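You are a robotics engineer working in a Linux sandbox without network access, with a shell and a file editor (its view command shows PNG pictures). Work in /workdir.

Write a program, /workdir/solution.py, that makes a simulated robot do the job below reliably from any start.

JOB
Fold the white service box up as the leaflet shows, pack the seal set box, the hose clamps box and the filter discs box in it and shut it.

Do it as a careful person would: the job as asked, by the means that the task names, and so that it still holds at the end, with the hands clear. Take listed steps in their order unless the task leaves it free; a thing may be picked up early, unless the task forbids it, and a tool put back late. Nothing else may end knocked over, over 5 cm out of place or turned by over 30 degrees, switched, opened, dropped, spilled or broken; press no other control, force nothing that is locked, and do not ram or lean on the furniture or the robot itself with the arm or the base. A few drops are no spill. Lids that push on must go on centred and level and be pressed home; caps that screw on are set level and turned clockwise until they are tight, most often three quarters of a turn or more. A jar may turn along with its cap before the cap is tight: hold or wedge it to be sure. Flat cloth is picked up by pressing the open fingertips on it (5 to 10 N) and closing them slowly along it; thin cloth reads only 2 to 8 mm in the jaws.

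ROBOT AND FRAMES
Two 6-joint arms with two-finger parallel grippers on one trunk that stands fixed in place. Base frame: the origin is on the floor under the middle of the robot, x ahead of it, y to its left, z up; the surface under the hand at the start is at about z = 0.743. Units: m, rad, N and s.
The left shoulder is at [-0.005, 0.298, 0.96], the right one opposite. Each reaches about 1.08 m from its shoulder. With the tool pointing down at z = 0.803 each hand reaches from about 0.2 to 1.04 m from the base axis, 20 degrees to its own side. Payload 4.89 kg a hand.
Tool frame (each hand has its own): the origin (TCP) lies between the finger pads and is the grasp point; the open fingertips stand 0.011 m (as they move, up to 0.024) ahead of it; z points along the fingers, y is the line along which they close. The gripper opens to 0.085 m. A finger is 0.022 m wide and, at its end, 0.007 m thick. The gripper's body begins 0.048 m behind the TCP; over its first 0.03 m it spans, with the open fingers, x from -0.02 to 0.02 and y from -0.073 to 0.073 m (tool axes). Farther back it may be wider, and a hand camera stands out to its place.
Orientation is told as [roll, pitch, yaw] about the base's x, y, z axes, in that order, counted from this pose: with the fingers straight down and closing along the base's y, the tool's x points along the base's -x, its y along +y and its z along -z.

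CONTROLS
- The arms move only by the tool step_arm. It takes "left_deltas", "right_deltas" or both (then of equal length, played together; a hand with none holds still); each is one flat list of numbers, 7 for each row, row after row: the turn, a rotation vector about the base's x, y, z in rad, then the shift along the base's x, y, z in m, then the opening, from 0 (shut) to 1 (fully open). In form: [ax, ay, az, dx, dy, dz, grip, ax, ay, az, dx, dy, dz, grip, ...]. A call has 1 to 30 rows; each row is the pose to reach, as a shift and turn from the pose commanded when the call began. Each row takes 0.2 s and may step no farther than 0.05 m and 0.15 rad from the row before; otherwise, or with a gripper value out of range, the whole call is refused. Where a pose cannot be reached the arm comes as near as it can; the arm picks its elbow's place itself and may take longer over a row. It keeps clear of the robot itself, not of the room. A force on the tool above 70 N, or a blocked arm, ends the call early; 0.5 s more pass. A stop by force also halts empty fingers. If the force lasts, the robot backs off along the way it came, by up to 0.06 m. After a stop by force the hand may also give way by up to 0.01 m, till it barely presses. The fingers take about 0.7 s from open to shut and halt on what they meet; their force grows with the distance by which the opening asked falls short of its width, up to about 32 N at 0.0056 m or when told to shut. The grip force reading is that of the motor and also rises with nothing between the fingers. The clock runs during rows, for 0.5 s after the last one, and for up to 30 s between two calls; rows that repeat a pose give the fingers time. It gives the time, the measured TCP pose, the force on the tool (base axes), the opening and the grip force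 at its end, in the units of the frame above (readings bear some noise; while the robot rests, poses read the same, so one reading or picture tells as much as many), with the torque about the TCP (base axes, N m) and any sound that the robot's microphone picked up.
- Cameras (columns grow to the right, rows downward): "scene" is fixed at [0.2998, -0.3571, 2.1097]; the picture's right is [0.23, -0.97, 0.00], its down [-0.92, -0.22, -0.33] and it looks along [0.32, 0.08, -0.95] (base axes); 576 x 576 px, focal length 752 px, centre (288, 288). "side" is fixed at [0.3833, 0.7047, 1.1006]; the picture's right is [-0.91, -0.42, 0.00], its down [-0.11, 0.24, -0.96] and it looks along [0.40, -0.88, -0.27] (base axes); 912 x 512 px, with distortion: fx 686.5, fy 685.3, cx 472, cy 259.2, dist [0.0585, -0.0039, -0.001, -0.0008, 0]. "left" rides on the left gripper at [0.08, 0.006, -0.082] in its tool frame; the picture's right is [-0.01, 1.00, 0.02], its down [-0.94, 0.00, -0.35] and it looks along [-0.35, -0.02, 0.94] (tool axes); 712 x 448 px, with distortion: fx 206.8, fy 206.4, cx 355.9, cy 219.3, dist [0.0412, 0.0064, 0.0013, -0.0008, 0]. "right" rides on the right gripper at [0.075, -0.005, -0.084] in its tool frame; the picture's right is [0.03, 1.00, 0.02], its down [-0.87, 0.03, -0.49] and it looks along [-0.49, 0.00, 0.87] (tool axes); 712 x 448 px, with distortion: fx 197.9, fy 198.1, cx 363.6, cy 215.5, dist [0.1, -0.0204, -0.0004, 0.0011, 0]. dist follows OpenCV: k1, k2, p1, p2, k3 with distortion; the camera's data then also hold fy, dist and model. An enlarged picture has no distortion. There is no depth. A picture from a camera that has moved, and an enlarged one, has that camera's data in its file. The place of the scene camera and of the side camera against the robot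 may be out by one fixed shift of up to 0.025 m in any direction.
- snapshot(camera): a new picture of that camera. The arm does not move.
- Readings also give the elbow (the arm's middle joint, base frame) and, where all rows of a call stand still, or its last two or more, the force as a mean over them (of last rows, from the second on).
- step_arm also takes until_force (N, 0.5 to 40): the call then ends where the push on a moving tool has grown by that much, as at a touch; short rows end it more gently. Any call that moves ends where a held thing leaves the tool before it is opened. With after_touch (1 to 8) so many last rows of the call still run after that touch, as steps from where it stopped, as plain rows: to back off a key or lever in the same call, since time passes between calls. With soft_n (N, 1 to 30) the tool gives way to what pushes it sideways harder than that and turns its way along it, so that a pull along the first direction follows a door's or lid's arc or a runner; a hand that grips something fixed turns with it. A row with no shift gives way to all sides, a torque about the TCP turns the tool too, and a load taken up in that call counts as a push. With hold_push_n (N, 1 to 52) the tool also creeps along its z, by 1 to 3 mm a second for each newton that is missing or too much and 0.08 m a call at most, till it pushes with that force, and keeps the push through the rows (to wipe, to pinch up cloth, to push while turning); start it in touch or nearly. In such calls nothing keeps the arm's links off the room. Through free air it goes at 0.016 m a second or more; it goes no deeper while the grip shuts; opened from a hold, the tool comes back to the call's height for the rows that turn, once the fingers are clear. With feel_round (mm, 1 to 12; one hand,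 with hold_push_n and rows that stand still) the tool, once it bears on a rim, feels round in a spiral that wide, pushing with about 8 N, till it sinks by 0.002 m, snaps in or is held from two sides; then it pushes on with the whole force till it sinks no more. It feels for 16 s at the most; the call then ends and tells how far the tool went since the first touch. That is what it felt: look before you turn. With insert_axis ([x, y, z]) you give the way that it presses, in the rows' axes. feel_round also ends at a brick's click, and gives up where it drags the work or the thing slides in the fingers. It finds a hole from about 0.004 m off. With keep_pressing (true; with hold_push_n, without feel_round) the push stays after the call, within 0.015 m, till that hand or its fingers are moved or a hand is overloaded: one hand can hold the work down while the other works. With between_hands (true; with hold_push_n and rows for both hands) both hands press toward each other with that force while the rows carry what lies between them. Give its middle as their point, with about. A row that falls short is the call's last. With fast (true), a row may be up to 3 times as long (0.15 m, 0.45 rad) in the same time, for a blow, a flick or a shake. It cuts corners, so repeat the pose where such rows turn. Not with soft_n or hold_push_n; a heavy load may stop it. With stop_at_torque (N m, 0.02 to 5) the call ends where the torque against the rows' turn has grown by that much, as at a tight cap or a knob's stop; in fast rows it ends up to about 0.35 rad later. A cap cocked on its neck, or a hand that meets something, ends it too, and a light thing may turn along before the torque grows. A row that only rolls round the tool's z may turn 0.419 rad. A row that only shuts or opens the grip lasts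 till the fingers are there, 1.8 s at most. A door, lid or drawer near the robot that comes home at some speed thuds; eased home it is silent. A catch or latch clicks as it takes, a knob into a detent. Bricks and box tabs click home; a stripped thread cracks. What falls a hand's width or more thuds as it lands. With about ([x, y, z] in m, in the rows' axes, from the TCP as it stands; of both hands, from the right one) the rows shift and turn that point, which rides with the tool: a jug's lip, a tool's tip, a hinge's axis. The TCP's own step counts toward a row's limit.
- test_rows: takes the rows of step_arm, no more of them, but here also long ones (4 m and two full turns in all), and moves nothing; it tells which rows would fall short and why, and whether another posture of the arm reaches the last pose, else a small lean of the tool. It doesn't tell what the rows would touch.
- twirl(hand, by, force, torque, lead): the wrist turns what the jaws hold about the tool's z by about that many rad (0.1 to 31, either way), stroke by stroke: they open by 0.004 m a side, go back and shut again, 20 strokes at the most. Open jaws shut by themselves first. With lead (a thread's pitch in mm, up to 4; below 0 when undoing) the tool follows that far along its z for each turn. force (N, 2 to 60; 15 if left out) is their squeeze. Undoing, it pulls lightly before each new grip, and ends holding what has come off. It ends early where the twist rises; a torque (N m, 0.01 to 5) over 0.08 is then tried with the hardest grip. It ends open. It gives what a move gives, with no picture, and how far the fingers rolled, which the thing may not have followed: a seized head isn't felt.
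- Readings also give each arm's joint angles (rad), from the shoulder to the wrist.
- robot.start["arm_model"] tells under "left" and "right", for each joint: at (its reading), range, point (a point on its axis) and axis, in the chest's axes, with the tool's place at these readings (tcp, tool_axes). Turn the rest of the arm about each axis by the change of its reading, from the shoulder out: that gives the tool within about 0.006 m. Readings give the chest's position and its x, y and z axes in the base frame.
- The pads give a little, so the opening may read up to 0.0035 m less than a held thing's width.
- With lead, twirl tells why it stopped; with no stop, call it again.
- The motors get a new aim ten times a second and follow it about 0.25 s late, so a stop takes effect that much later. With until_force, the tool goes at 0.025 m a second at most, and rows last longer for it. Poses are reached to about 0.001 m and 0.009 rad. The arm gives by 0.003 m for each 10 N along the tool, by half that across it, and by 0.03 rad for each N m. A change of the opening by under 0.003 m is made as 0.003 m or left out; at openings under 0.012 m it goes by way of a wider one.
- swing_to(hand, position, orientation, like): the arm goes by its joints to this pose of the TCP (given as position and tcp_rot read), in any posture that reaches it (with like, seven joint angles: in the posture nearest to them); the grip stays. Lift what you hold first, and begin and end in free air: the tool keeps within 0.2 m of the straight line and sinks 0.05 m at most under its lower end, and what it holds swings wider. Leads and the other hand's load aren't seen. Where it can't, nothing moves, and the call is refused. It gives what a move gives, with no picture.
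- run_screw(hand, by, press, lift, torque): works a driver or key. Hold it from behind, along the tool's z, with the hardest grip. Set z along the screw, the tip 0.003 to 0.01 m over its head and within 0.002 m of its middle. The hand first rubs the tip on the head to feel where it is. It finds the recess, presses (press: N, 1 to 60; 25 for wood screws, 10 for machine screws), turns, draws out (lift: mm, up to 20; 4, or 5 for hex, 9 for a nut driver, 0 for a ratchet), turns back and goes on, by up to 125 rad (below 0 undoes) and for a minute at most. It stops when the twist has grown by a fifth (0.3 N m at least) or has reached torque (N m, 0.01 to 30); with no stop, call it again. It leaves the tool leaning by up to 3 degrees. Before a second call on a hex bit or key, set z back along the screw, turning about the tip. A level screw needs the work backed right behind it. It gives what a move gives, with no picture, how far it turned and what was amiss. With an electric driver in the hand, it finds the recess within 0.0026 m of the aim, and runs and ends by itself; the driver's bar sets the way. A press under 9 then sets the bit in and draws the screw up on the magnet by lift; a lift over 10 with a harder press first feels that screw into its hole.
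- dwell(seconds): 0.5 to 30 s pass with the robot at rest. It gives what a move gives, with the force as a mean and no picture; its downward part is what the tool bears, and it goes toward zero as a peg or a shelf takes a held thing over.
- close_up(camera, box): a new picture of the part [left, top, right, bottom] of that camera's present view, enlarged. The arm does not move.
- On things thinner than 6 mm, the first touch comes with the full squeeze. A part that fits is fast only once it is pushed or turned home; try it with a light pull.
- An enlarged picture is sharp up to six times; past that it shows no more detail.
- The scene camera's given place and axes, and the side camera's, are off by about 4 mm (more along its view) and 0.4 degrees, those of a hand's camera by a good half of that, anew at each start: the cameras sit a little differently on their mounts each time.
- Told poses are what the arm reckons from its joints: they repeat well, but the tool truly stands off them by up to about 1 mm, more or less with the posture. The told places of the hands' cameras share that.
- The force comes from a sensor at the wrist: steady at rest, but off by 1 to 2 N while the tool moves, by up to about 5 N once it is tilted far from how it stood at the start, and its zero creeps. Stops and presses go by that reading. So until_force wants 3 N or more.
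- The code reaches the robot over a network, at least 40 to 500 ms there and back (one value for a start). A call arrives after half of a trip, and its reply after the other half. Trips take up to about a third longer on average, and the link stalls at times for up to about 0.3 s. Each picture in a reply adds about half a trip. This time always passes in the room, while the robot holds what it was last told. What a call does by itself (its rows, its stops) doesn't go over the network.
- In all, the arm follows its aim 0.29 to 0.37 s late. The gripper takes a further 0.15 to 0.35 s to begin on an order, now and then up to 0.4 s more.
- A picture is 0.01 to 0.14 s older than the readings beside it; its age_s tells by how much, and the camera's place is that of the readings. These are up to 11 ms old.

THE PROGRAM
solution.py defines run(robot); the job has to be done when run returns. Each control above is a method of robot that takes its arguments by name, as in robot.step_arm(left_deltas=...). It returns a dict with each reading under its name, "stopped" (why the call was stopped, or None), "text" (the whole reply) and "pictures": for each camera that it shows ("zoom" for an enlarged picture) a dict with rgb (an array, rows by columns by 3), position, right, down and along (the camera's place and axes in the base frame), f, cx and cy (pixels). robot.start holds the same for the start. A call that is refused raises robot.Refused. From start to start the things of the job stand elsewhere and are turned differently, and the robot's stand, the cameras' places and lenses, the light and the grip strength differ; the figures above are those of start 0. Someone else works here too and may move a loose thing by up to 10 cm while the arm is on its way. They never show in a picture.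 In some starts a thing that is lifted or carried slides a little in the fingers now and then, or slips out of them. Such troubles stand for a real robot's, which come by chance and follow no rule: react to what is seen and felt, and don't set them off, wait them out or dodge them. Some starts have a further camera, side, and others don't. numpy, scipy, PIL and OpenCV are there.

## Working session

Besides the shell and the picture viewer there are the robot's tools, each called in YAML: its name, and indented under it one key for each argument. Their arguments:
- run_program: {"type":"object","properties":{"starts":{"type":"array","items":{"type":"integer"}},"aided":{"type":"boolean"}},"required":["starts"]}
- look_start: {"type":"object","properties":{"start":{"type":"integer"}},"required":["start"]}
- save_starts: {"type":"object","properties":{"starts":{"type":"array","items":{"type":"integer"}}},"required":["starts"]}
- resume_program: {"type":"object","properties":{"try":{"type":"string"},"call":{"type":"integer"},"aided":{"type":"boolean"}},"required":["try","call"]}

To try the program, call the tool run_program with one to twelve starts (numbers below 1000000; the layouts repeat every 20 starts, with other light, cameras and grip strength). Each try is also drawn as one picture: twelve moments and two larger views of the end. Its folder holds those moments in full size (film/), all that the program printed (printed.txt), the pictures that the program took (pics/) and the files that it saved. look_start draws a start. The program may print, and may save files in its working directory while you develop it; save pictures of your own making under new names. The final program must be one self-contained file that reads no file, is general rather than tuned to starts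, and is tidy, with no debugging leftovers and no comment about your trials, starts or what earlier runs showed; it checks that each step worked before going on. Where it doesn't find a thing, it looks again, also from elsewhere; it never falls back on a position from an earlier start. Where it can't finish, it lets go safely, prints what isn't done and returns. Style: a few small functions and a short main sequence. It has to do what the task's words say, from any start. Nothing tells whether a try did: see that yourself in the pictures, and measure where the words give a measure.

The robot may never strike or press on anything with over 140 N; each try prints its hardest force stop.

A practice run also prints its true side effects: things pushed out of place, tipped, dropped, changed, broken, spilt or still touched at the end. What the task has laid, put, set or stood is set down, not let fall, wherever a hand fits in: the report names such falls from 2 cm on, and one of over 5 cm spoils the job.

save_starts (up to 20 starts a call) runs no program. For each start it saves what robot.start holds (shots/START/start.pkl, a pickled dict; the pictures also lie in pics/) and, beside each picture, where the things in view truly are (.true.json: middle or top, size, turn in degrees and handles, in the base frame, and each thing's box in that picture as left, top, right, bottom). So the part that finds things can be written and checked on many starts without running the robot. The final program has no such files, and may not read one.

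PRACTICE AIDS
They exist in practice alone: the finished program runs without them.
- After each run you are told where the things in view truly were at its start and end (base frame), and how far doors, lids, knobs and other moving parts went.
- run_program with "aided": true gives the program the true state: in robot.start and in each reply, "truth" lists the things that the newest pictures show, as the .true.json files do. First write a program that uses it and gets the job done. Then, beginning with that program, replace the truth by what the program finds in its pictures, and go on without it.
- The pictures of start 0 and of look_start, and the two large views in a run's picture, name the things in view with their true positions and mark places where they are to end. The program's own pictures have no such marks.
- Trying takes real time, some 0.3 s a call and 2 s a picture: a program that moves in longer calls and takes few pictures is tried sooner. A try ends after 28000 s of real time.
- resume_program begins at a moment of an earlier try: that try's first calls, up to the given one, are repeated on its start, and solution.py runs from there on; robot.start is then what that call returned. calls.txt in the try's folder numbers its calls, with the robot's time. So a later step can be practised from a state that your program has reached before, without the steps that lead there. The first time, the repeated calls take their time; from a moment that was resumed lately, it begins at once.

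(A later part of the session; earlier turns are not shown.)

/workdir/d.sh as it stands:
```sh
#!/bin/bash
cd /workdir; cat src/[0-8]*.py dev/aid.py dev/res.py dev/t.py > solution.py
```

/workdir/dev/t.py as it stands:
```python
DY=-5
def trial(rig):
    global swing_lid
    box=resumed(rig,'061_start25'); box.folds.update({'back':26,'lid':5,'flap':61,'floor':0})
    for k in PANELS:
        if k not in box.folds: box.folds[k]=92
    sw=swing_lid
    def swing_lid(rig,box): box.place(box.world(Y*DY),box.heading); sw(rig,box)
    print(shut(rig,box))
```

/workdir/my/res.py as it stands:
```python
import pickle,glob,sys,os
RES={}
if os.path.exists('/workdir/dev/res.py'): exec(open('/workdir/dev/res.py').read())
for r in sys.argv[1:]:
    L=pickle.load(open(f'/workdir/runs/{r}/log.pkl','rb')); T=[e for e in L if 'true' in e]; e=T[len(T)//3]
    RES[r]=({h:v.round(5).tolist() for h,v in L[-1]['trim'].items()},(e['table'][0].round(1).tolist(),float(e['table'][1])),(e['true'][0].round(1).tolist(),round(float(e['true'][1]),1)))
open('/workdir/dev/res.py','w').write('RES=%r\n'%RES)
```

```bash
cd /workdir; cat src/40_fold.py src/45_cartons.py
```

```text
class Crease:
    """A level crease, and the card that lies outward of it."""

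    def __init__(self, hinge, outward, length):
        self.hinge, self.outward, self.length = np.array(hinge, float), outward, length

    def point(self, degrees, radius, below=1.5):
        """A point on the card's underside when it is folded by so much."""
        return self.hinge + leaning(self.outward, 90 - degrees) * radius + leaning(self.outward, 180 - degrees) * below


FRONT = Crease([0, -76.5, 1.5], -Y, 133.5)
WALL_TOP = Crease([0, -76.5, 66.7], -Y, 68.3)
INNER = Crease([0, -69.7, 66.7], -Y, 61.5)
BACK = Crease([0, 76.5, 1.5], Y, 264.5)
FLOOR = Crease([0, 76.5, 1.5], -Y, 153)
LID = Crease([0, 76.5, 66.5], Y, 142.5)
FLAP = Crease([0, 284, 1.5], Y, 57)


class Edge:
    """The shut fingers, set on the table beside a flat panel's edge, which they lift by friction."""

    def __init__(self, rig, box, hand, crease, up, camera):
        self.rig, self.box, self.hand, self.crease, self.up, self.camera = rig, box, hand, crease, up, camera
        self.bite = 1.5
        travel(rig, box, hand, self.finger(crease.point(0, crease.length + 6, -8)))
        self.free = rig.force(hand)
        for depth in (3.5, 5.5):
            rig.move(hand, self.finger(crease.point(0, crease.length + 6, depth)), step=3)
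            if self.felt()[2] > 3:
                break
        self.depth = depth - max(0, self.felt()[2] - 3) / 3

    def felt(self):
        return (self.rig.force(self.hand) - self.free) @ self.box.axes

    def finger(self, point, lean=0):
        """The pose with the fingertips' inward edge at the point and the hand leaning outward."""
        tilt = turn(np.cross(Z, self.crease.outward), lean)
        return self.box.pose(point + tilt @ self.crease.outward * HALF_FINGER, tilt @ self.up, tilt @ self.camera)

    def press(self):
        crease = self.crease
        against = lambda: self.finger(crease.point(0, crease.length - self.bite, self.depth))
        self.rig.move(self.hand, self.finger(crease.point(0, crease.length + 6, self.depth)), against(), step=4)
        for _ in range(4):
            missing = 8.5 - self.felt() @ (crease.outward - 0.3 * Z)
            if missing < 1.5:
                break
            self.bite += min(2.5, missing / 3)
            self.rig.move(self.hand, against())
        print('   push', round(1.5 - self.depth, 1), round(self.bite, 1), self.felt())  #dbg

    def arc(self, degrees):
        bite = np.interp(degrees, [0, 30, 80], [self.bite, self.bite + 2, 13])
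        depth = np.interp(degrees, [30, 80], [self.depth, 1.5])
        return self.finger(self.crease.point(degrees, self.crease.length - bite, depth))

    def loosen(self, degrees):
        """A first short lift, after which the edge stays off the table; then presses against it anew."""
        self.press()
        self.rig.move(self.hand, *map(self.arc, np.linspace(1, degrees, 18)))
        rep(self.rig, 'first', self.box)  #dbg
        self.rig.move(self.hand, self.finger(self.crease.point(degrees, self.crease.length + 8)),
                      self.finger(self.crease.point(3, self.crease.length + 10)), step=12)
        self.press()


def fold_over(rig, box, hand, crease, angle, up, camera):
    """Lifts a flat panel and bends it past its place, to which it springs back."""
    edge = Edge(rig, box, hand, crease, up, camera)
    edge.loosen(24)
    rig.move(hand, *map(edge.arc, np.linspace(4, angle, 30)))
    rep(rig, 'end', box)  #dbg
    rig.wait(5)
    rig.move(hand, *map(edge.arc, np.linspace(angle, 55, 10)))


def fold_side(rig, box, side):
    hold_floor(rig, box, box.lid_hand, -side * 22, 35, 35)
    fold_over(rig, box, box.front_hand, Crease([side * 91.5, -15, 1.5], X * side, 64.5), 155, leaning(-Y, 20), -X)
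    inspect(rig, box, box.front_hand, 0, {('side', side): 88, ('ear', side, 1): -22, ('ear', side, -1): -22})
    return box.folds['side', side] > 78


def fold_ear(rig, box, side, end):
    """Sweeps an ear round into the tray, low down, so that it springs back to stand square."""
    hand, angle = box.lid_hand if end > 0 else box.front_hand, 166 if box.folds['ear', side, end] > 60 else 161
    hold_floor(rig, box, other(hand), *((0, -10, 25) if end > 0 else (0, 35, 35)))
    hinge = np.array([side * 91.5, end * 73.5, 13])
    behind = lambda degrees: X * side * cos(degrees) + Y * end * sin(degrees)

    def at(degrees, camera, off=1.5):
        facing = behind(np.clip(degrees, 30, 140))
        tip = hinge + behind(degrees + 90) * 46 + behind(degrees) * off + leaning(facing, 105) * HALF_FINGER
        return box.pose(tip, leaning(facing, 15), facing * camera)

    sweep = np.linspace(-35, angle, 28)
    camera = 1 if all(abs(roll(hand, at(a, 1))) < MOST_ROLL for a in sweep) else -1
    travel(rig, box, hand, at(-35, camera, 8), 100)
    rig.move(hand, *[at(a, camera) for a in sweep])
    rep(rig, 'end %d' % camera, box)  #dbg
    rig.wait(4)
    rig.move(hand, *[at(a, camera) for a in np.linspace(angle, 65, 10)])
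    if end > 0:
        square_up(rig, box, hand, side)
    inspect(rig, box, hand, end * 30, {('side', side): 85 + 4 * end, ('ear', side, end): 93})
    return box.folds['ear', side, end] > 87


def square_up(rig, box, hand, side):
    """Nudges a side wall upright."""
    own = box.side_of(hand)
    at = lambda x: box.pose(X * side * (x + HALF_FINGER) + own * 20 + Z * 45, leaning(own, 20))
    travel(rig, box, hand, at(118), 100)
    rig.move(hand, at(91.5), at(91.5), at(91.5), at(105), step=8)


def raise_front(rig, box):
    """Stands the front wall up and creases it at its top."""
    hand = box.front_hand
    hold_floor(rig, box, box.lid_hand, 0, 30, 25)
    edge = Edge(rig, box, hand, FRONT, Z, -Y)
    edge.loosen(32)
    radius = lambda a: np.interp(a, [0, 15, 45, 75], [133.5 - edge.bite, 131.5 - edge.bite, 128 - edge.bite, 88])
    rig.move(hand, *[edge.finger(FRONT.point(a, radius(a)), np.interp(a, [5, 65, 90], [0, 30, 15]))
                     for a in np.linspace(2, 91, 40)])
    rep(rig, 'up', box)  #dbg
    rig.move(hand, *[edge.finger(WALL_TOP.point(a, 23), np.interp(a, [90, 160, 190], [15, 0, -10]))
                     for a in np.linspace(95, 188, 14)])
    rep(rig, 'top', box)  #dbg
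    rig.wait(4)
    rig.move(hand, edge.finger([0, -75, 100]), edge.finger([0, -160, 100], 10), step=8)
    inspect(rig, box, hand, -40, {'front': 51, 'top': 45, 'inner': 4})
    return box.folds['front'] > 40 and box.folds['top'] + box.folds['inner'] > 35


def straddle(box, outer, inner):
    """The pose with one fingertip at each of these points, across the front wall."""
    across = inner - outer
    return box.pose((outer + inner) / 2, np.cross(X, across), -X, np.linalg.norm(across))


def roll_over(rig, box):
    """Rolls the inner wall over the ears between the fingers, and presses its tabs into their slots."""
    hand, level, outer = box.front_hand, INNER.point(180, 56), np.array([0, -78.5, 14])
    hold_floor(rig, box, box.lid_hand, 0, 30, 25)
    way = []
    for back in np.linspace(80, 0, 24):
        tip = FRONT.hinge + turn(X, back) @ (INNER.point(180, 56 + back / 6) - FRONT.hinge)
        way.append(straddle(box, tip - turn(X, -back / 5) @ (level - outer), tip))
    travel(rig, box, hand, way[0], 160)
    rig.move(hand, *way, step=8)
    rep(rig, 'level', box)  #dbg
    rig.move(hand, *[straddle(box, outer, INNER.point(a, 56)) for a in np.linspace(183, 250, 23)])
    rep(rig, '250', box)  #dbg
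    pinch = lambda gap, lift: straddle(box, outer + Z * lift, outer + Z * lift + Y * gap)
    rig.move(hand, pinch(28, 0), pinch(15, 6.5), pinch(10, 5), step=0.8)
    rep(rig, '10', box)  #dbg
    rig.move(hand, rig.told[hand].jaws(0))
    for _ in range(5):
        if rig.measured(hand).gap > 11:
            rig.wait(4)
    closed = rig.measured(hand).gap < 11
    rep(rig, 'shut %s' % rig.measured(hand).gap, box)  #dbg
    rig.move(hand, pinch(10, 1).jaws(0), step=1.5)
    rig.move(hand, rig.told[hand].jaws(50))
    bear_on(rig, box, hand, box.pose([0, -72, 68], Z, -Y), 28, 100)
    rep(rig, 'pressed', box)  #dbg
    inspect(rig, box, hand, -40, {'front': 90, 'top': 90, 'inner': 90})
    if box.folds['front'] < 80 or not closed:
        return False
    box.folds.update(dict.fromkeys(['front', 'top', 'inner', ('side', 1), ('side', -1), ('ear', 1, -1), ('ear', -1, -1)], 90))
    return True


def raise_back(rig, box):
    """Stands the back wall up by the flap's far edge, and lets it spring back."""
    hand = box.lid_hand
    hold(rig, box, box.front_hand, box.pose([0, 0, 3], leaning(-Y, 10)), 150)
    edge = Edge(rig, box, hand, BACK, Z, Y)
    edge.loosen(28)

    def at(degrees):
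        lean = np.interp(degrees, [5, 22, 60, 97], [0, 35, 35, 20])
        radius = BACK.length - np.interp(degrees, [4, 14, 30], [edge.bite, edge.bite + 3, 17])
        return edge.finger(BACK.point(degrees, radius) - leaning(Y, lean) * 9, lean)

    rig.move(hand, *map(at, np.linspace(4, 30, 25)))
    rep(rig, '30', box)  #dbg
    rig.move(hand, *map(at, np.linspace(33, 98, 20)))
    rep(rig, 'up', box)  #dbg
    rig.move(hand, *map(at, np.linspace(98, 25, 22)), edge.finger(BACK.point(22, 285), 20))
    inspect(rig, box, hand, 120, {'back': 27})
    return box.folds['back'] > 14


def on_lid(box, degrees):
    return on_card(box, box.front_hand, BACK.point(degrees, 105, -1.5), 30, -1)


def lay_lid_down(rig, box):
    """Pins the lid to the table, which tips the tray up."""
    stand_by(rig, box, box.lid_hand)
    travel(rig, box, box.front_hand, on_lid(box, 65), 200)
    rig.move(box.front_hand, *[on_lid(box, a) for a in np.linspace(65, 6, 20)])
    bear_on(rig, box, box.front_hand, on_lid(box, 0), 32, 0)
    box.folds['floor'] = max(box.folds['back'], box.folds.get('floor', 0))
    inspect(rig, box, box.lid_hand, 230, {'back': 0})
    return box.folds['back'] < 8


def fold_wing(rig, box, side):
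    hold(rig, box, box.front_hand, on_lid(box, 0), 230)
    fold_over(rig, box, box.lid_hand, Crease([side * 87.5, 230, 1.5], X * side, 55.5), 161, leaning(Y, 25), -X)
    inspect(rig, box, box.lid_hand, 230, {('wing', side): 95})
    return box.folds['wing', side] > 86


def fold_flap(rig, box):
    """Creases the flap short of square, so that it will spring against the front wall and keep the lid shut."""
    hold(rig, box, box.front_hand, on_lid(box, 0), 230)
    fold_over(rig, box, box.lid_hand, FLAP, 108, Z, Y)
    inspect(rig, box, box.lid_hand, 230, {'flap': 62})
    return box.folds['flap'] > 48


def set_tray_down(rig, box):
    on_floor = lambda degrees: box.pose(FLOOR.point(degrees, 45, -3), leaning(Y, 10), Y)
    stand_by(rig, box, box.lid_hand)
    if rig.force(box.front_hand)[2] > 10:
        rig.move(box.front_hand, *[on_lid(box, a) for a in np.linspace(0, 50, 12)])
    travel(rig, box, box.front_hand, on_floor(60), 110)
    rig.move(box.front_hand, *map(on_floor, np.linspace(60, 0, 20)))
    stand_by(rig, box, box.front_hand)
    inspect(rig, box, box.lid_hand, 100, {'floor': 0, 'back': 26, 'lid': 5, ('wing', 1): 94, ('wing', -1): 94})
    return box.folds['floor'] < 8


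CARTON_HEIGHT = 18
# For each small box: two blends of log red, green and blue that its colour raises, and its rough size.
CARTONS = {'seal set box': ([[-1, 1, 0], [-0.4, 1.4, -1]], (75, 50)),
           'hose clamps box': ([[-0.7, 0, 0.7], [0, -1.4, 1.4]], (70, 45)),
           'filter discs box': ([[1.2, -1.2, 0], [1.4, -0.4, -1]], (55, 50))}


class Carton:
    """A small box that lies flat: the place under its middle, the direction of its length, its size."""

    def __init__(self, foot, heading, size):
        self.foot, self.heading, self.size = np.array(foot), heading, np.array(size)

    def distance(self, points):
        """How far these points lie outside it, seen from above."""
        beyond = np.abs(((points - self.foot) @ turn(Z, self.heading))[..., :2]) - self.size / 2
        return np.linalg.norm(beyond.clip(0), axis=-1) + beyond.max(-1).clip(max=0)


def patch_of_colour(view, name, grid):
    """The point of the grid around which the picture shows this small box's colour; None where it doesn't."""
    strength = (view.colours(grid) @ np.transpose(CARTONS[name][0])).min(-1)
    strength = ndimage.uniform_filter(np.nan_to_num(strength - np.nanmedian(strength).clip(0)), 9)
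    return grid.reshape(-1, 3)[strength.argmax()] if strength.max() > 0.16 else None


def fit_carton(view, name, patch):
    """The small box around a patch of its colour, from its outline on the table; None where that doesn't fit."""
    size, span = np.array(CARTONS[name][1]), np.arange(-75, 75, 1.5)
    grid = level_grid(Box(patch, 0), span, span).reshape(-1, 3)
    colours = view.colours(grid)
    seen = np.isfinite(colours[:, 0])
    grid, hues = grid[seen], colours[seen] @ np.transpose([*CARTONS[name][0], GREYNESS])
    hues -= np.median(hues, 0)
    coloured, white = hues[:, :2].min(1).clip(0), hues[:, 2].clip(0)
    cover = np.interp(coloured / np.percentile(coloured, 97) + white / 0.45, [0.18, 0.65], [0, 1])
    rays = (grid - view.position) / (view.position[2] - patch[2])
    layers = grid + rays * np.linspace(0, CARTON_HEIGHT, 3)[:, None, None]
    carton = lambda values: Carton(patch + [*values[:2], -CARTON_HEIGHT], values[2], size + values[3:])

    def misfit(values, blur):
        inside = 0.5 - 0.5 * np.tanh(carton(values).distance(layers).min(0) / blur)
        return np.concatenate([inside - cover, values[3:] * blur / 4, [values[3] * size[1] / size[0] - values[4]]])

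    fit = lambda values, blur: optimize.least_squares(misfit, values, args=(blur,), xtol=1e-3, ftol=1e-4, method='lm')
    best = min((fit(fit([0, 0, heading, 0, 0], 4).x, 1) for heading in range(10, 180, 45)), key=lambda found: found.cost)
    found = carton(best.x)
    filled = cover[found.distance(grid) < 0].sum() * 1.5 ** 2 / found.size.prod()
    found.filled = filled  #dbg
    return found if filled > 0.65 and np.abs(found.size / size - 1).max() < 0.2 else None


def look_down(rig, x, y):
    return look_at(rig, rig.table, 'right', np.array([x, y, 0]), Z, -X, 300)


def carton_on_table(rig, box, view, name):
    """This small box, where the picture shows it on the table outside the tray."""
    grid = level_grid(rig.table, np.arange(-20, 520, 3), np.arange(20 - TABLE_WIDTH, -300, 3), CARTON_HEIGHT)
    grid[Carton(box.origin, box.heading, (190, 160)).distance(grid) < 0] = -1e5
    patch = patch_of_colour(view, name, grid)
    return None if patch is None else fit_carton(view, name, patch)


def cartons_on_table(rig, box, view, names=CARTONS):
    found = {name: carton_on_table(rig, box, view, name) for name in names}
    return {name: carton for name, carton in found.items() if carton}


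def find_cartons(rig, box, name):
    """The small boxes on the table, from the first outlook that shows this one."""
    for x, y in ((180, -850), (290, -850), (80, -850), (180, -650), (180, -450), (330, -700)):
        cartons = cartons_on_table(rig, box, look_down(rig, x, y))
        if name in cartons:
            return cartons
    raise Failed(f'the {name} was not found')
```

```bash
cd /workdir; cat src/50_pack.py src/60_shut.py src/70_main.py; cat dev/aid.py
```

```text
# Where each small box is set down in the tray, where the hand's camera is then, and toward which wall it is pushed.
SPOTS = {'seal set box': ([-24, 2, 3], -Y, -X * 76), 'hose clamps box': ([27, 3, 3], -X, Y * 59),
         'filter discs box': ([25, -25, 3], -Y, None)}
WALL_CLEAR = 100


class Grip:
    """A way for the right hand to take a small box by two of its sides."""

    def __init__(self, carton, quarter, skew, lean, offset):
        self.lean, self.skew = lean, skew
        self.crosswise = quarter % 2 == 0 or carton.size[0] < 1.25 * carton.size[1]
        self.width = carton.size[1 - quarter % 2]
        self.span = (self.width + 30 * abs(sin(skew))) / cos(skew)
        frame = Box(carton.foot, 0)
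        camera = turn(Z, carton.heading + 90 * quarter + skew) @ X
        tip = turn(Z, -skew) @ camera * offset + camera * 8 * sin(lean) + Z * (3.5 + HALF_FINGER * sin(lean))
        self.pose = frame.pose(tip, leaning(-camera, lean), camera, self.width).jaws(min(self.span + 14, FULL_GAP))
        self.direct = self.crosswise and not (lean or skew or offset)
        self.cost = (20 * (not self.direct) + lean / 5 + abs(skew) / 2 + abs(offset) / 2
                     + 4 * max(0, self.span + 10 - FULL_GAP))

    def risk(self, rig, others):
        """Grows as the hand and its arm come near to the wall, the robot, the stands and the other small boxes."""
        pose, half = self.pose, self.pose.gap / 2
        middles, radii = hand_spheres(pose, True)
        fingers = pose.tip + [(x, side * y, -z) for x in (-11, 0, 11) for side in (1, -1) for y in (half, half + 13)
                              for z in (0, 20)] @ pose.axes.T
        lacks = [10 * (2 - rig.room(pose.shifted(Z * z))) for z in (0, 40)]
        lacks += [10 * (10 - min(spare_reach('right', pose))), 10 * (abs(roll('right', pose)) + 15 - MOST_ROLL)]
        lacks += [np.max(radii - 15 - rig.table.free(middles)), *[5 * (5 - thing.distance(fingers).min()) for thing in others]]
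        return np.clip(lacks, 0, None).sum()


def best_grip(rig, carton, others):
    grips = [Grip(carton, *choice) for choice in product(range(4), (0, 12, -12, 24, -24), (0, 15, 25, 35, 45, 54), (0, 12, -12))]
    best, least = None, np.inf
    for grip in sorted(grips, key=lambda grip: grip.cost):
        if grip.cost < least and grip.cost + grip.risk(rig, others) < least:
            best, least = grip, grip.cost + grip.risk(rig, others)
    best.total = least  #dbg
    return best


def holding(rig):
    return rig.reading['right_gripper_force'] > 0.9 and rig.measured('right').gap > 30


def hover_over(rig, box, name):
    """Brings the open hand over a small box; tells the grip for it and where all of them lie, once it sees it there."""
    cartons = find_cartons(rig, box, name)
    for _ in range(4):
        expected = cartons.pop(name)
        grip = best_grip(rig, expected, cartons.values())
        travel(rig, rig.table, 'right', attainable(rig, 'right', grip.pose.opened(FULL_GAP).shifted(Z * 70)), 0)
        seen = cartons_on_table(rig, box, look(rig, 'right'), [name])
        rep_carton(rig, name, expected, seen, grip)  #dbg
        cartons = {**cartons, **seen} if seen else find_cartons(rig, box, name)
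        if seen and np.linalg.norm(seen[name].foot - expected.foot) < 10:
            return cartons.pop(name), list(cartons.values())
    raise Failed(f'the {name} does not stay in sight')


def close_gently(rig, grip):
    """Narrows the jaws by fractions of a millimetre, each time from a wider opening: a coarser step would crush."""
    gap, touches = min(grip.span + 3.5, FULL_GAP - 3.2), 0
    while gap > grip.width - 8:
        rig.move('right', grip.pose.jaws(gap + 5), grip.pose.jaws(gap))
        squeeze = rig.reading['right_gripper_force']
        if squeeze > 0.4: print('%.2f:%.1f' % (gap, squeeze), end=' ')  #dbg
        if squeeze > max(2.8 - 0.06 * touches, 2.15):
            return True
        touches += squeeze > 1.2
        gap -= 0.3 if squeeze < 0.5 else 0.1 if squeeze < 1 and not touches else 0.05
    return False


def pick_up(rig, grip):
    """Lowers the fingers around a small box, takes it and lifts; tells whether they hold it."""
    above = grip.pose.shifted(Z * 28)
    travel(rig, rig.table, 'right', above, 50)
    if not rig.move('right', grip.pose, step=4, until_force=5) and close_gently(rig, grip):
        print('   grip', round(grip.width, 1), round(rig.told['right'].gap, 1), rig.reading['right_width'], rig.reading['right_gripper_force'])  #dbg
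        below = rig.told['right']
        rig.move('right', below.shifted(Z * 15), step=5)
        if holding(rig):
            return True
        rig.move('right', below, step=4, until_force=4)
    rig.move('right', rig.told['right'].jaws(grip.pose.gap))
    rig.move('right', above, step=10)
    return False


def carry(rig, frame, goal, height):
    """Brings what the hand holds over a pose."""
    travel(rig, frame, 'right', goal.opened(rig.told['right'].gap).shifted(Z * min(height, WALL_CLEAR)), height, 25)


def put_down(rig, goal):
    """Lowers what the hand holds till it stands, and lets go; tells whether it got down to the goal."""
    over = rig.told['right']
    goal = goal.opened(over.gap)
    if not rig.move('right', goal.shifted(Z * 12), step=5, until_force=5):
        rig.move('right', goal.shifted(-Z * 2), step=2, until_force=4)
    short = rig.told['right'].tip[2] - goal.tip[2]
    arrived = holding(rig) and short < 10
    print('   put', arrived, round(short, 1), rig.force('right'), rig.reading['right_gripper_force'])  #dbg
    if short < 28:
        loosen(rig, 'right')
    rig.move('right', over.jaws(rig.told['right'].gap), step=15)
    return arrived


def move_clear(rig, box, carton, others, grip):
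    """Sets a held small box down where the hand can take it from straight above."""
    table, tray = rig.table, Carton(box.world(Y * 130), box.heading, (200, 430))
    pose = lambda place, lean: table.pose([*place, table.local(grip.pose.tip)[2]], leaning(Y, lean), -Y)

    def room(place):
        point = table.world([*place, 0])
        rooms = [rig.room(table.pose([*place, 70])), table.free(point[None])[0] - 70, place[0] - 70, tray.distance(point) - 70,
                 *[min(spare_reach('right', pose(place, lean))) - 10 for lean in (0, grip.lean)],
                 *[thing.distance(point) - 55 for thing in others]]
        return min(*rooms, 30) - np.linalg.norm(point - carton.foot) / 20

    goal = pose(max(product(range(80, 340, 20), range(-880, -600, 20)), key=room), grip.lean)
    carry(rig, table, goal, 28)
    put_down(rig, goal)


def push_aside(rig, box, spot, wall, width):
    """Pushes the small box at a spot in the tray till its far side is where the wall's vector ends."""
    way = unit(wall)
    at = lambda depth, z: box.pose(spot + way * (depth - spot @ way - HALF_FINGER) + Z * z, Z, -np.abs(way), 20)
    start, end = spot @ way - width / 2 - 7, np.linalg.norm(wall) - width
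    travel(rig, box, 'right', at(start, 28), WALL_CLEAR)
    if not rig.move('right', at(start, 5), step=4, until_force=5):
        rig.move('right', at(end, 5), at(end, 5), at(end - 5, 5), step=5)
    rig.move('right', rig.told['right'].shifted(Z * WALL_CLEAR))


def in_tray(rig, box, name):
    view = inspect(rig, box, 'right', 40 * box.side_of('left')[1])
    floor = level_grid(box, np.arange(-84, 85, 3), np.arange(-63, 67, 3), 3 + CARTON_HEIGHT)
    return patch_of_colour(view, name, floor) is not None


def stow(rig, box, name):
    """Sets the held small box down in the tray and makes room for the next one."""
    spot, camera, wall = SPOTS[name]
    goal, width = box.pose(spot + Z * 3.5, Z, camera), rig.measured('right').gap
    carry(rig, box, goal, WALL_CLEAR if box.lid_hand == 'left' else 240)
    if still_there(rig, box) and holding(rig) and put_down(rig, goal) and wall is not None:
        push_aside(rig, box, np.array(spot), wall, width)


def pack(rig, box, name):
    stand_by(rig, box, 'left')
    for _ in range(4):
        if in_tray(rig, box, name):
            return True
        carton, others = hover_over(rig, box, name)
        grip = best_grip(rig, carton, others)
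        try:
            if pick_up(rig, grip) and grip.direct:
                stow(rig, box, name)
        finally:
            if holding(rig):
                move_clear(rig, box, carton, others, grip)
    return False


SPRUNG_OPEN = {'back': 48, 'lid': 40, 'flap': 65}


def on_rim(box, lean, depth=0):
    """The pose with the shut fingertips on the front wall's outer edge."""
    return box.pose([0, -78, 68.2 - depth], leaning(-Y, lean), -Y)


def behind(box, point):
    """The pose with the shut fingers' forward edge at a point of the lid's outside."""
    return box.pose(point + leaning(Y, 135) * HALF_FINGER, leaning(Y, 45), Y)


def on_hinge(box, slope, radius, depth=0):
    """The pose with the shut fingertips flat on the lid when it stands open by this slope."""
    return box.pose(LID.point(180 - slope, radius) - Z * depth, leaning(Y, min(slope, 45)), Y)


def on_flap(box, slope, fold, radius=42):
    """The pose with the shut fingers' edge on the flap's outside."""
    flap = Crease(LID.point(180 - slope, LID.length, 0), -Y, FLAP.length)
    point = flap.point(slope - fold, radius, -1.5)
    return box.pose(point + leaning(-Y, 115) * HALF_FINGER, leaning(-Y, 25), -Y)


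def swing_lid(rig, box):
    """Swings the lid over the tray, which the other hand holds, and pins it at its hinge."""
    hand, holder = box.lid_hand, box.front_hand
    bear_on(rig, box, holder, on_rim(box, 10), 20)
    if not still_there(rig, box):
        raise Failed('the box has moved')
    box.folds.update(SPRUNG_OPEN)
    travel(rig, box, hand, behind(box, BACK.point(12, 240)), 230)
    rig.move(hand, *[behind(box, BACK.point(a, np.interp(a, [40, 55, 80], [190, 145, 100]))) for a in np.linspace(14, 91, 26)])
    rep(rig, 'up', box)  #dbg
    rig.move(holder, *[on_rim(box, *values) for values in np.linspace([10, 6], [42, 3], 10)])
    rig.move(hand, *[behind(box, LID.point(a, 38)) for a in np.linspace(92, 135, 12)])
    rep(rig, '135', box)  #dbg
    rig.move(hand, *[on_hinge(box, *values) for values in np.linspace([45, 27], [30, 15], 10)],
             on_hinge(box, 30, 11, 3), on_hinge(box, 30, 11, 8), step=2)
    rep(rig, 'pinned', box)  #dbg


def tuck_flap(rig, box):
    hand, holder = box.front_hand, box.lid_hand
    away = lambda *by: rig.told[hand].shifted(box.axes @ by)
    rig.move(hand, away(0, -12, 8), box.pose([0, -133, 80], leaning(-Y, 35), -Y), on_flap(box, 30, 30, 85), on_flap(box, 30, 30), step=15)
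    rig.move(hand, *[on_flap(box, 30, fold, np.interp(fold, [55, 110], [48, 40])) for fold in np.linspace(34, 110, 19)])
    rep(rig, 'tuck', box)  #dbg
    slopes = np.linspace(29, 12, 18)
    rig.follow({holder: [on_hinge(box, slope, 11, 8) for slope in slopes],
                hand: [on_flap(box, slope, np.interp(slope, [12, 20], [100, 110]), np.interp(slope, [12, 22], [17, 40]))
                       for slope in slopes]})
    rep(rig, 'in', box)  #dbg
    rig.move(hand, away(0, -15, 5), away(0, -15, 50), step=12)


def press_lid(rig, box):
    hand, holder = box.front_hand, box.lid_hand
    over = lambda z: box.pose([0, -50, z], leaning(-Y, 15), -Y)
    travel(rig, box, hand, over(135), 135)
    rig.move(hand, over(105), step=12)
    rig.move(hand, over(65), step=3, until_force=20)
    rep(rig, 'down', box)  #dbg
    rig.move(holder, rig.told[holder].shifted(Z * 40), step=8)
    rig.wait(6)
    rig.move(hand, over(135), step=4)


def lid_slope(rig, box):
    """How far the lid stands open: the slope at which its print looks alike from two places; 90 where none does."""
    stand_by(rig, box, box.front_hand)
    views = [look_at(rig, box, box.lid_hand, Z * 66, leaning(Y, lean), -X, 190) for lean in (0, 25)]

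    def likeness(slope):
        face = np.array([LID.point(180 - slope, radius) for radius in range(15, 130, 2)])
        face = box.world(face + np.arange(-72, 73, 2)[:, None, None] * X)
        first, second = [view.colours(face)[..., 0] for view in views]
        first, second = [np.nan_to_num(red - ndimage.gaussian_filter(red, 4, radius=6)).ravel() for red in (first, second)]
        return first @ second / np.sqrt((first @ first) * (second @ second) + 1e-9)

    slope = max(np.arange(-6, 50, 0.5), key=likeness)
    print('   slope', slope, likeness(slope))  #dbg
    return slope if likeness(slope) > 0.5 else 90


def shut(rig, box):
    if box.folds['lid'] < 70:
        for hand in HANDS:
            stand_by(rig, box, hand)
        if box.folds['lid'] < 20:
            inspect(rig, box, box.lid_hand, 60)
            stand_by(rig, box, box.lid_hand)
        else:
            inspect(rig, box, box.front_hand, -20, SPRUNG_OPEN)
        swing_lid(rig, box)
        tuck_flap(rig, box)
    else:
        stand_by(rig, box, box.lid_hand)
    press_lid(rig, box)
    slope = lid_slope(rig, box)
    box.folds['lid'] = max(90 - slope, SPRUNG_OPEN['lid'])
    return slope < 2.5


STEPS = [*[('raise a side wall', fold_side, side) for side in (1, -1)],
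         *[('fold an ear in', fold_ear, side, end) for end in (-1, 1) for side in (1, -1)],
         ('raise the front wall', raise_front), ('lock the inner wall', roll_over),
         ('raise the back wall', raise_back), ('lay the lid down', lay_lid_down),
         *[('fold a wing in', fold_wing, side) for side in (1, -1)],
         ('fold the flap in', fold_flap), ('set the tray down', set_tray_down),
         *[('pack the ' + name, pack, name) for name in CARTONS], ('shut the lid', shut)]


def unload(rig):
    """Sets down what the right hand still holds."""
    if holding(rig):
        pose = rig.told['right']
        rig.move('right', attainable(rig, 'right', pose.shifted(-Z * rig.table.local(pose.tip)[2])), step=5, until_force=4)
        loosen(rig, 'right')


def insist(rig, box, what, step, *details):
    """Does a step until it is seen to have worked."""
    for _ in range(4):
        try:
            if step(rig, box, *details):
                return
            print(f'The try to {what} did not work.')
        except Failed as trouble:
            print(f'The try to {what} broke off: {trouble}.')
            unload(rig)
    raise Failed(f'could not {what}')


def let_go(rig):
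    """Lifts both hands clear."""
    for hand in HANDS:
        loosen(rig, hand)
        pose = rig.told[hand]
        travel(rig, Box([0, 0, ROUGH_LEVEL], 0), hand, pose.shifted(Z * max(0, ROUGH_LEVEL + 230 - pose.tip[2])))


def run(robot):
    rig, left = Rig(robot), list(STEPS)
    RIG[:] = [rig]  #dbg
    try:
        box, views = survey(rig)
        make_room(rig, box, views)
        while left:
            insist(rig, box, *left[0])
            left.pop(0)
    except (Failed, robot.Refused) as trouble:
        print(f'Stopped: {trouble}. Not done: ' + ', '.join(step[0] for step in left) + '.')
    let_go(rig)

# ---- practice aids
np.set_printoptions(precision=1, suppress=True, linewidth=170)
LAST={}; TRUTH={}; FRESH={}; LOG=[]; RIG=[]; TAG={}
import warnings,pickle; warnings.simplefilter('ignore')
class Spy:
    def __init__(s,robot): s._r=robot; s.start=robot.start; s.Refused=robot.Refused; s._note(robot.start); s.n=0
    def _note(s,r):
        tr=r.get('truth')
        if tr:
            FRESH.clear()
            for t in tr: FRESH[t['name'].replace('white service box','B')]=t
            TRUTH.update(FRESH)
    def __getattr__(s,k):
        f=getattr(s._r,k)
        def g(**kw):
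            r=f(**kw); s._note(r); s.n+=1
            if k=='snapshot' and LOG is not None: LOG.append(dict(n=s.n,reply={a:b for a,b in {**RIG[0].reading,**r}.items() if a not in('text','truth','arm_model')},truth=dict(TRUTH),fresh=list(FRESH),trim={h:v.copy() for h,v in RIG[0].trim.items()},table=RIG[0].table and (RIG[0].table.origin,RIG[0].table.heading),tag=dict(TAG)))
            for l in r['text'].split('\n'):
                if k in('step_arm','dwell') and not l.startswith(('clock','left_','right_','chest','hardest press','stops so far')) and 'joints allow' not in l and 'changed by as much' not in l: print('   !',s.n,l[:170])
            if 'leant' in r['text'] and r.get('stopped'): raise RuntimeError('leant')
            return r
        return g
SH={'left side':'sL','right side':'sR','left front ear':'efL','right front ear':'efR','left back ear':'ebL','right back ear':'ebR','front wall':'fw','wall top':'wt','inner wall':'iw','back wall':'bw','lid':'lid','left lid wing':'wL','right lid wing':'wR','lid flap':'flap'}
def rep(rig,tag,box=None,look=False):
    if look:
        seen={}
        for c in (('scene','left','right') if look is True else look):
            rig.robot.snapshot(camera=c); seen.update(FRESH)
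        FRESH.update(seen)
    M=np.eye(3) if box is None else box.axes
    b=FRESH.get('B'); now={v:round(FRESH['B '+k]['now']) for k,v in SH.items() if 'B '+k in FRESH}
    if b: now['B']=(b['centre'],b['yaw'],b['tilt'])
    print('[%d] %s t=%.0f'%(rig.robot.n,tag,rig.reading['clock']),'FL',rig.force('left')@M,'FR',rig.force('right')@M,' '.join('%s=%s'%(v,n) for v,n in now.items() if LAST.get(v,0)!=n)); LAST.update(now)
PIV={'B':(0,0),'B left side':(-91.5,0),'B right side':(91.5,0),'B front wall':(0,-76.5),'B back wall':(0,76.5)}
def true_box(rig,z=None):
    rig.robot.snapshot(camera='scene'); T=dict(FRESH)
    piv=dict(PIV)
    flat=lambda n: n in T and abs(T[n]['now'])<3
    if flat('B back wall'):
        piv['B lid']=(0,141.5)
        if flat('B lid'): piv.update({'B lid flap':(0,284),'B left lid wing':(-87.5,212.7),'B right lid wing':(87.5,212.7)})
    if flat('B front wall'): piv['B wall top']=(0,-141.7)
    ks=[k for k in piv if k in T]
    a=np.array([piv[k] for k in ks],float); b=np.array([T[k].get('pivot',T[k]['centre']) for k in ks])*1000
    za=(a-a.mean(0))@[1,1j]; zb=(b-b.mean(0))[:,:2]@[1,1j]; h=np.degrees(np.angle(np.sum(zb*za.conj())))
    o=b.mean(0)-turn(Z,h)@[*a.mean(0),1.5]
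    if z is not None: o[2]=z
    return Box(o,h)
def zoom(rig,cam,P,half,pics={}):
    if cam not in pics or cam in HANDS:
        pics[cam]=rig.robot.snapshot(camera=cam)['pictures'][cam]
    c=pics[cam]; d=np.array(P)/1000-c['position']; z=d@c['along']
    u=c['cx']+c['f']*(d@c['right'])/z; v=c['cy']+c['f']*(d@c['down'])/z; r=half/1000*c['f']/z
    H,W=c['rgb'].shape[:2]; k=W/H
    try: return rig.robot.close_up(camera=cam,box=[int(max(0,u-r*k)),int(max(0,v-r)),int(min(W,u+r*k)),int(min(H,v+r))])
    except Exception as e: print('zoom',e)
def fk(rig,hand):
    m=rig.robot.start['arm_model'][hand]; q=rig.reading[hand+'_joint angles']; R=np.eye(3); t=np.zeros(3); out=[]
    for p,a,q0,q1 in zip(m['point'],m['axis'],m['at'],q):
        p=np.array(p); out.append(R@p+t); r=Rotation.from_rotvec(np.array(a)*(q1-q0)).as_matrix(); t=t+R@(p-r@p); R=R@r
    return 1000*(np.array(out+[R@m['tcp']+t])+[0,0,.96])
main=run
def run(robot):
    robot=Spy(robot)
    try:
        if trial: RIG[:]=[Rig(robot)]; trial(RIG[0])
        else: main(robot)
        for c in ('scene',): robot.snapshot(camera=c)
        if 'B' in TRUTH:
            b=Box(np.array(TRUTH['B']['centre'])*1000,TRUTH['B']['yaw']); rep(RIG[0],'END')
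    except Exception:
        import traceback; print('CRASH',traceback.format_exc()[-900:])
    pickle.dump(LOG,open('log.pkl','wb'))
    print(' '*2600)
def names(box):
    m=1 if box.lid_hand=='left' else -1; N={'front wall':'front','wall top':'top','inner wall':'inner','back wall':'back','lid':'lid','lid flap':'flap'}
    for w,s in (('left',-m),('right',m)): N.update({w+' side':('side',s),w+' lid wing':('wing',s),w+' front ear':('ear',s,-1),w+' back ear':('ear',s,1)})
    return N
def cheat(rig,box,tag):
    T=TRUTH; tilt=T['B']['tilt']
    box.folds={v:T['B '+k]['now'] for k,v in names(box).items() if 'B '+k in T}; box.folds['floor']=tilt; box.folds['back']=box.folds.get('back',0)-tilt
    P=folded(box.folds); a=[];b=[]
    for k,v in names(box).items():
        if 'B '+k in FRESH:
            h={'front':(0,-76.5),'top':(0,-141.7),'inner':(0,-148),'back':(0,76.5),'lid':(0,141.5),'flap':(0,284.3)}.get(v) or (v[1]*{'side':91.5,'wing':87.3,'ear':124.5}[v[0]],{'side':0,'wing':213}.get(v[0],73.5*v[-1]))
            a.append(P[v][0]@[*h,1.5]+P[v][1]); b.append(np.array(T['B '+k]['pivot'])*1000)
    a=box.world(a); b=np.array(b); za=(a-a.mean(0))[:,:2]@[1,1j]; zb=(b-b.mean(0))[:,:2]@[1,1j]; h=np.degrees(np.angle(np.sum(zb*za.conj())))
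    t=Box(b.mean(0)+turn(Z,h)@(box.origin-a.mean(0)),box.heading+h); t.folds=dict(box.folds)
    LOG[-1]['true']=(t.origin.copy(),t.heading,t.folds); LOG[-1]['tag']=tag
    return t
def resumed(rig,run):
    """State for a resumed try: hands lifted, cameras' trim, table and true box from the log of that run."""
    rig.follow({h:[rig.told[h].shifted(Z*z) for z in (4,8,14,20,20,20)] for h in HANDS})
    rig.told={h:rig.measured(h) for h in HANDS}
    trim,table,(o,h)=RES[run]
    rig.trim={k:np.array(v) for k,v in trim.items()}; rig.table=Box(*table); box=Box(o,h)
    look(rig,'scene'); t=cheat(rig,box,'resumed'); box.place([*t.origin[:2],o[2]],t.heading); return box
def rep_box(rig,box,guess,expected,fit):
    LOG[-1]['est']=(guess.origin.copy(),guess.heading,dict(guess.folds)); LOG[-1]['prior']=(box.origin.copy(),box.heading,dict(box.folds),list(expected))
    t=cheat(rig,Box(box.origin,box.heading),'look') if 'B' in TRUTH else None
    nm=lambda n:''.join(map(str,n))
    if t: print('[%d] look fit %.2f moved %s err %s %.1f'%(rig.robot.n,fit,box.local(guess.origin)[:2],t.local(guess.origin)[:2],guess.heading-t.heading),*['%s %.0f/%.0f'%(nm(n),guess.folds[n],t.folds.get(n,np.nan)) for n in expected],*[(k[:4],t.local(np.array(FRESH[k]['centre'])*1000).round().tolist(),round(FRESH[k]['yaw']-t.heading)) for k in CARTONS if k in FRESH and np.abs(t.local(np.array(FRESH[k]['centre'])*1000)).max()<90])
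    else: print('[%d] look fit %.2f moved %s'%(rig.robot.n,fit,box.local(guess.origin)[:2]),*['%s %.0f'%(nm(n),guess.folds[n]) for n in expected])
def rep_carton(rig,name,expected,seen,grip):
    t=TRUTH.get(name)
    def err(c):
        if not t: return rig.table.local(c.foot)[:2]
        e=(c.foot-np.array(t['centre'])*1000)@turn(Z,t['yaw']); return np.r_[e[:2],(c.heading-t['yaw']+90)%180-90,c.size-np.array(t['size'][:2])*1000]
    print('[%d]'%rig.robot.n,name[:6],err(expected),err(seen[name]) if seen else None,'lean',grip.lean,'skew',grip.skew,'cost %.0f %.0f'%(grip.cost,grip.total))
```

```bash
cd /workdir; echo trial=None > dev/t.py; ./d.sh; python3 -c "import ast;ast.parse(open('solution.py').read())"
```

```text
(no output)
```

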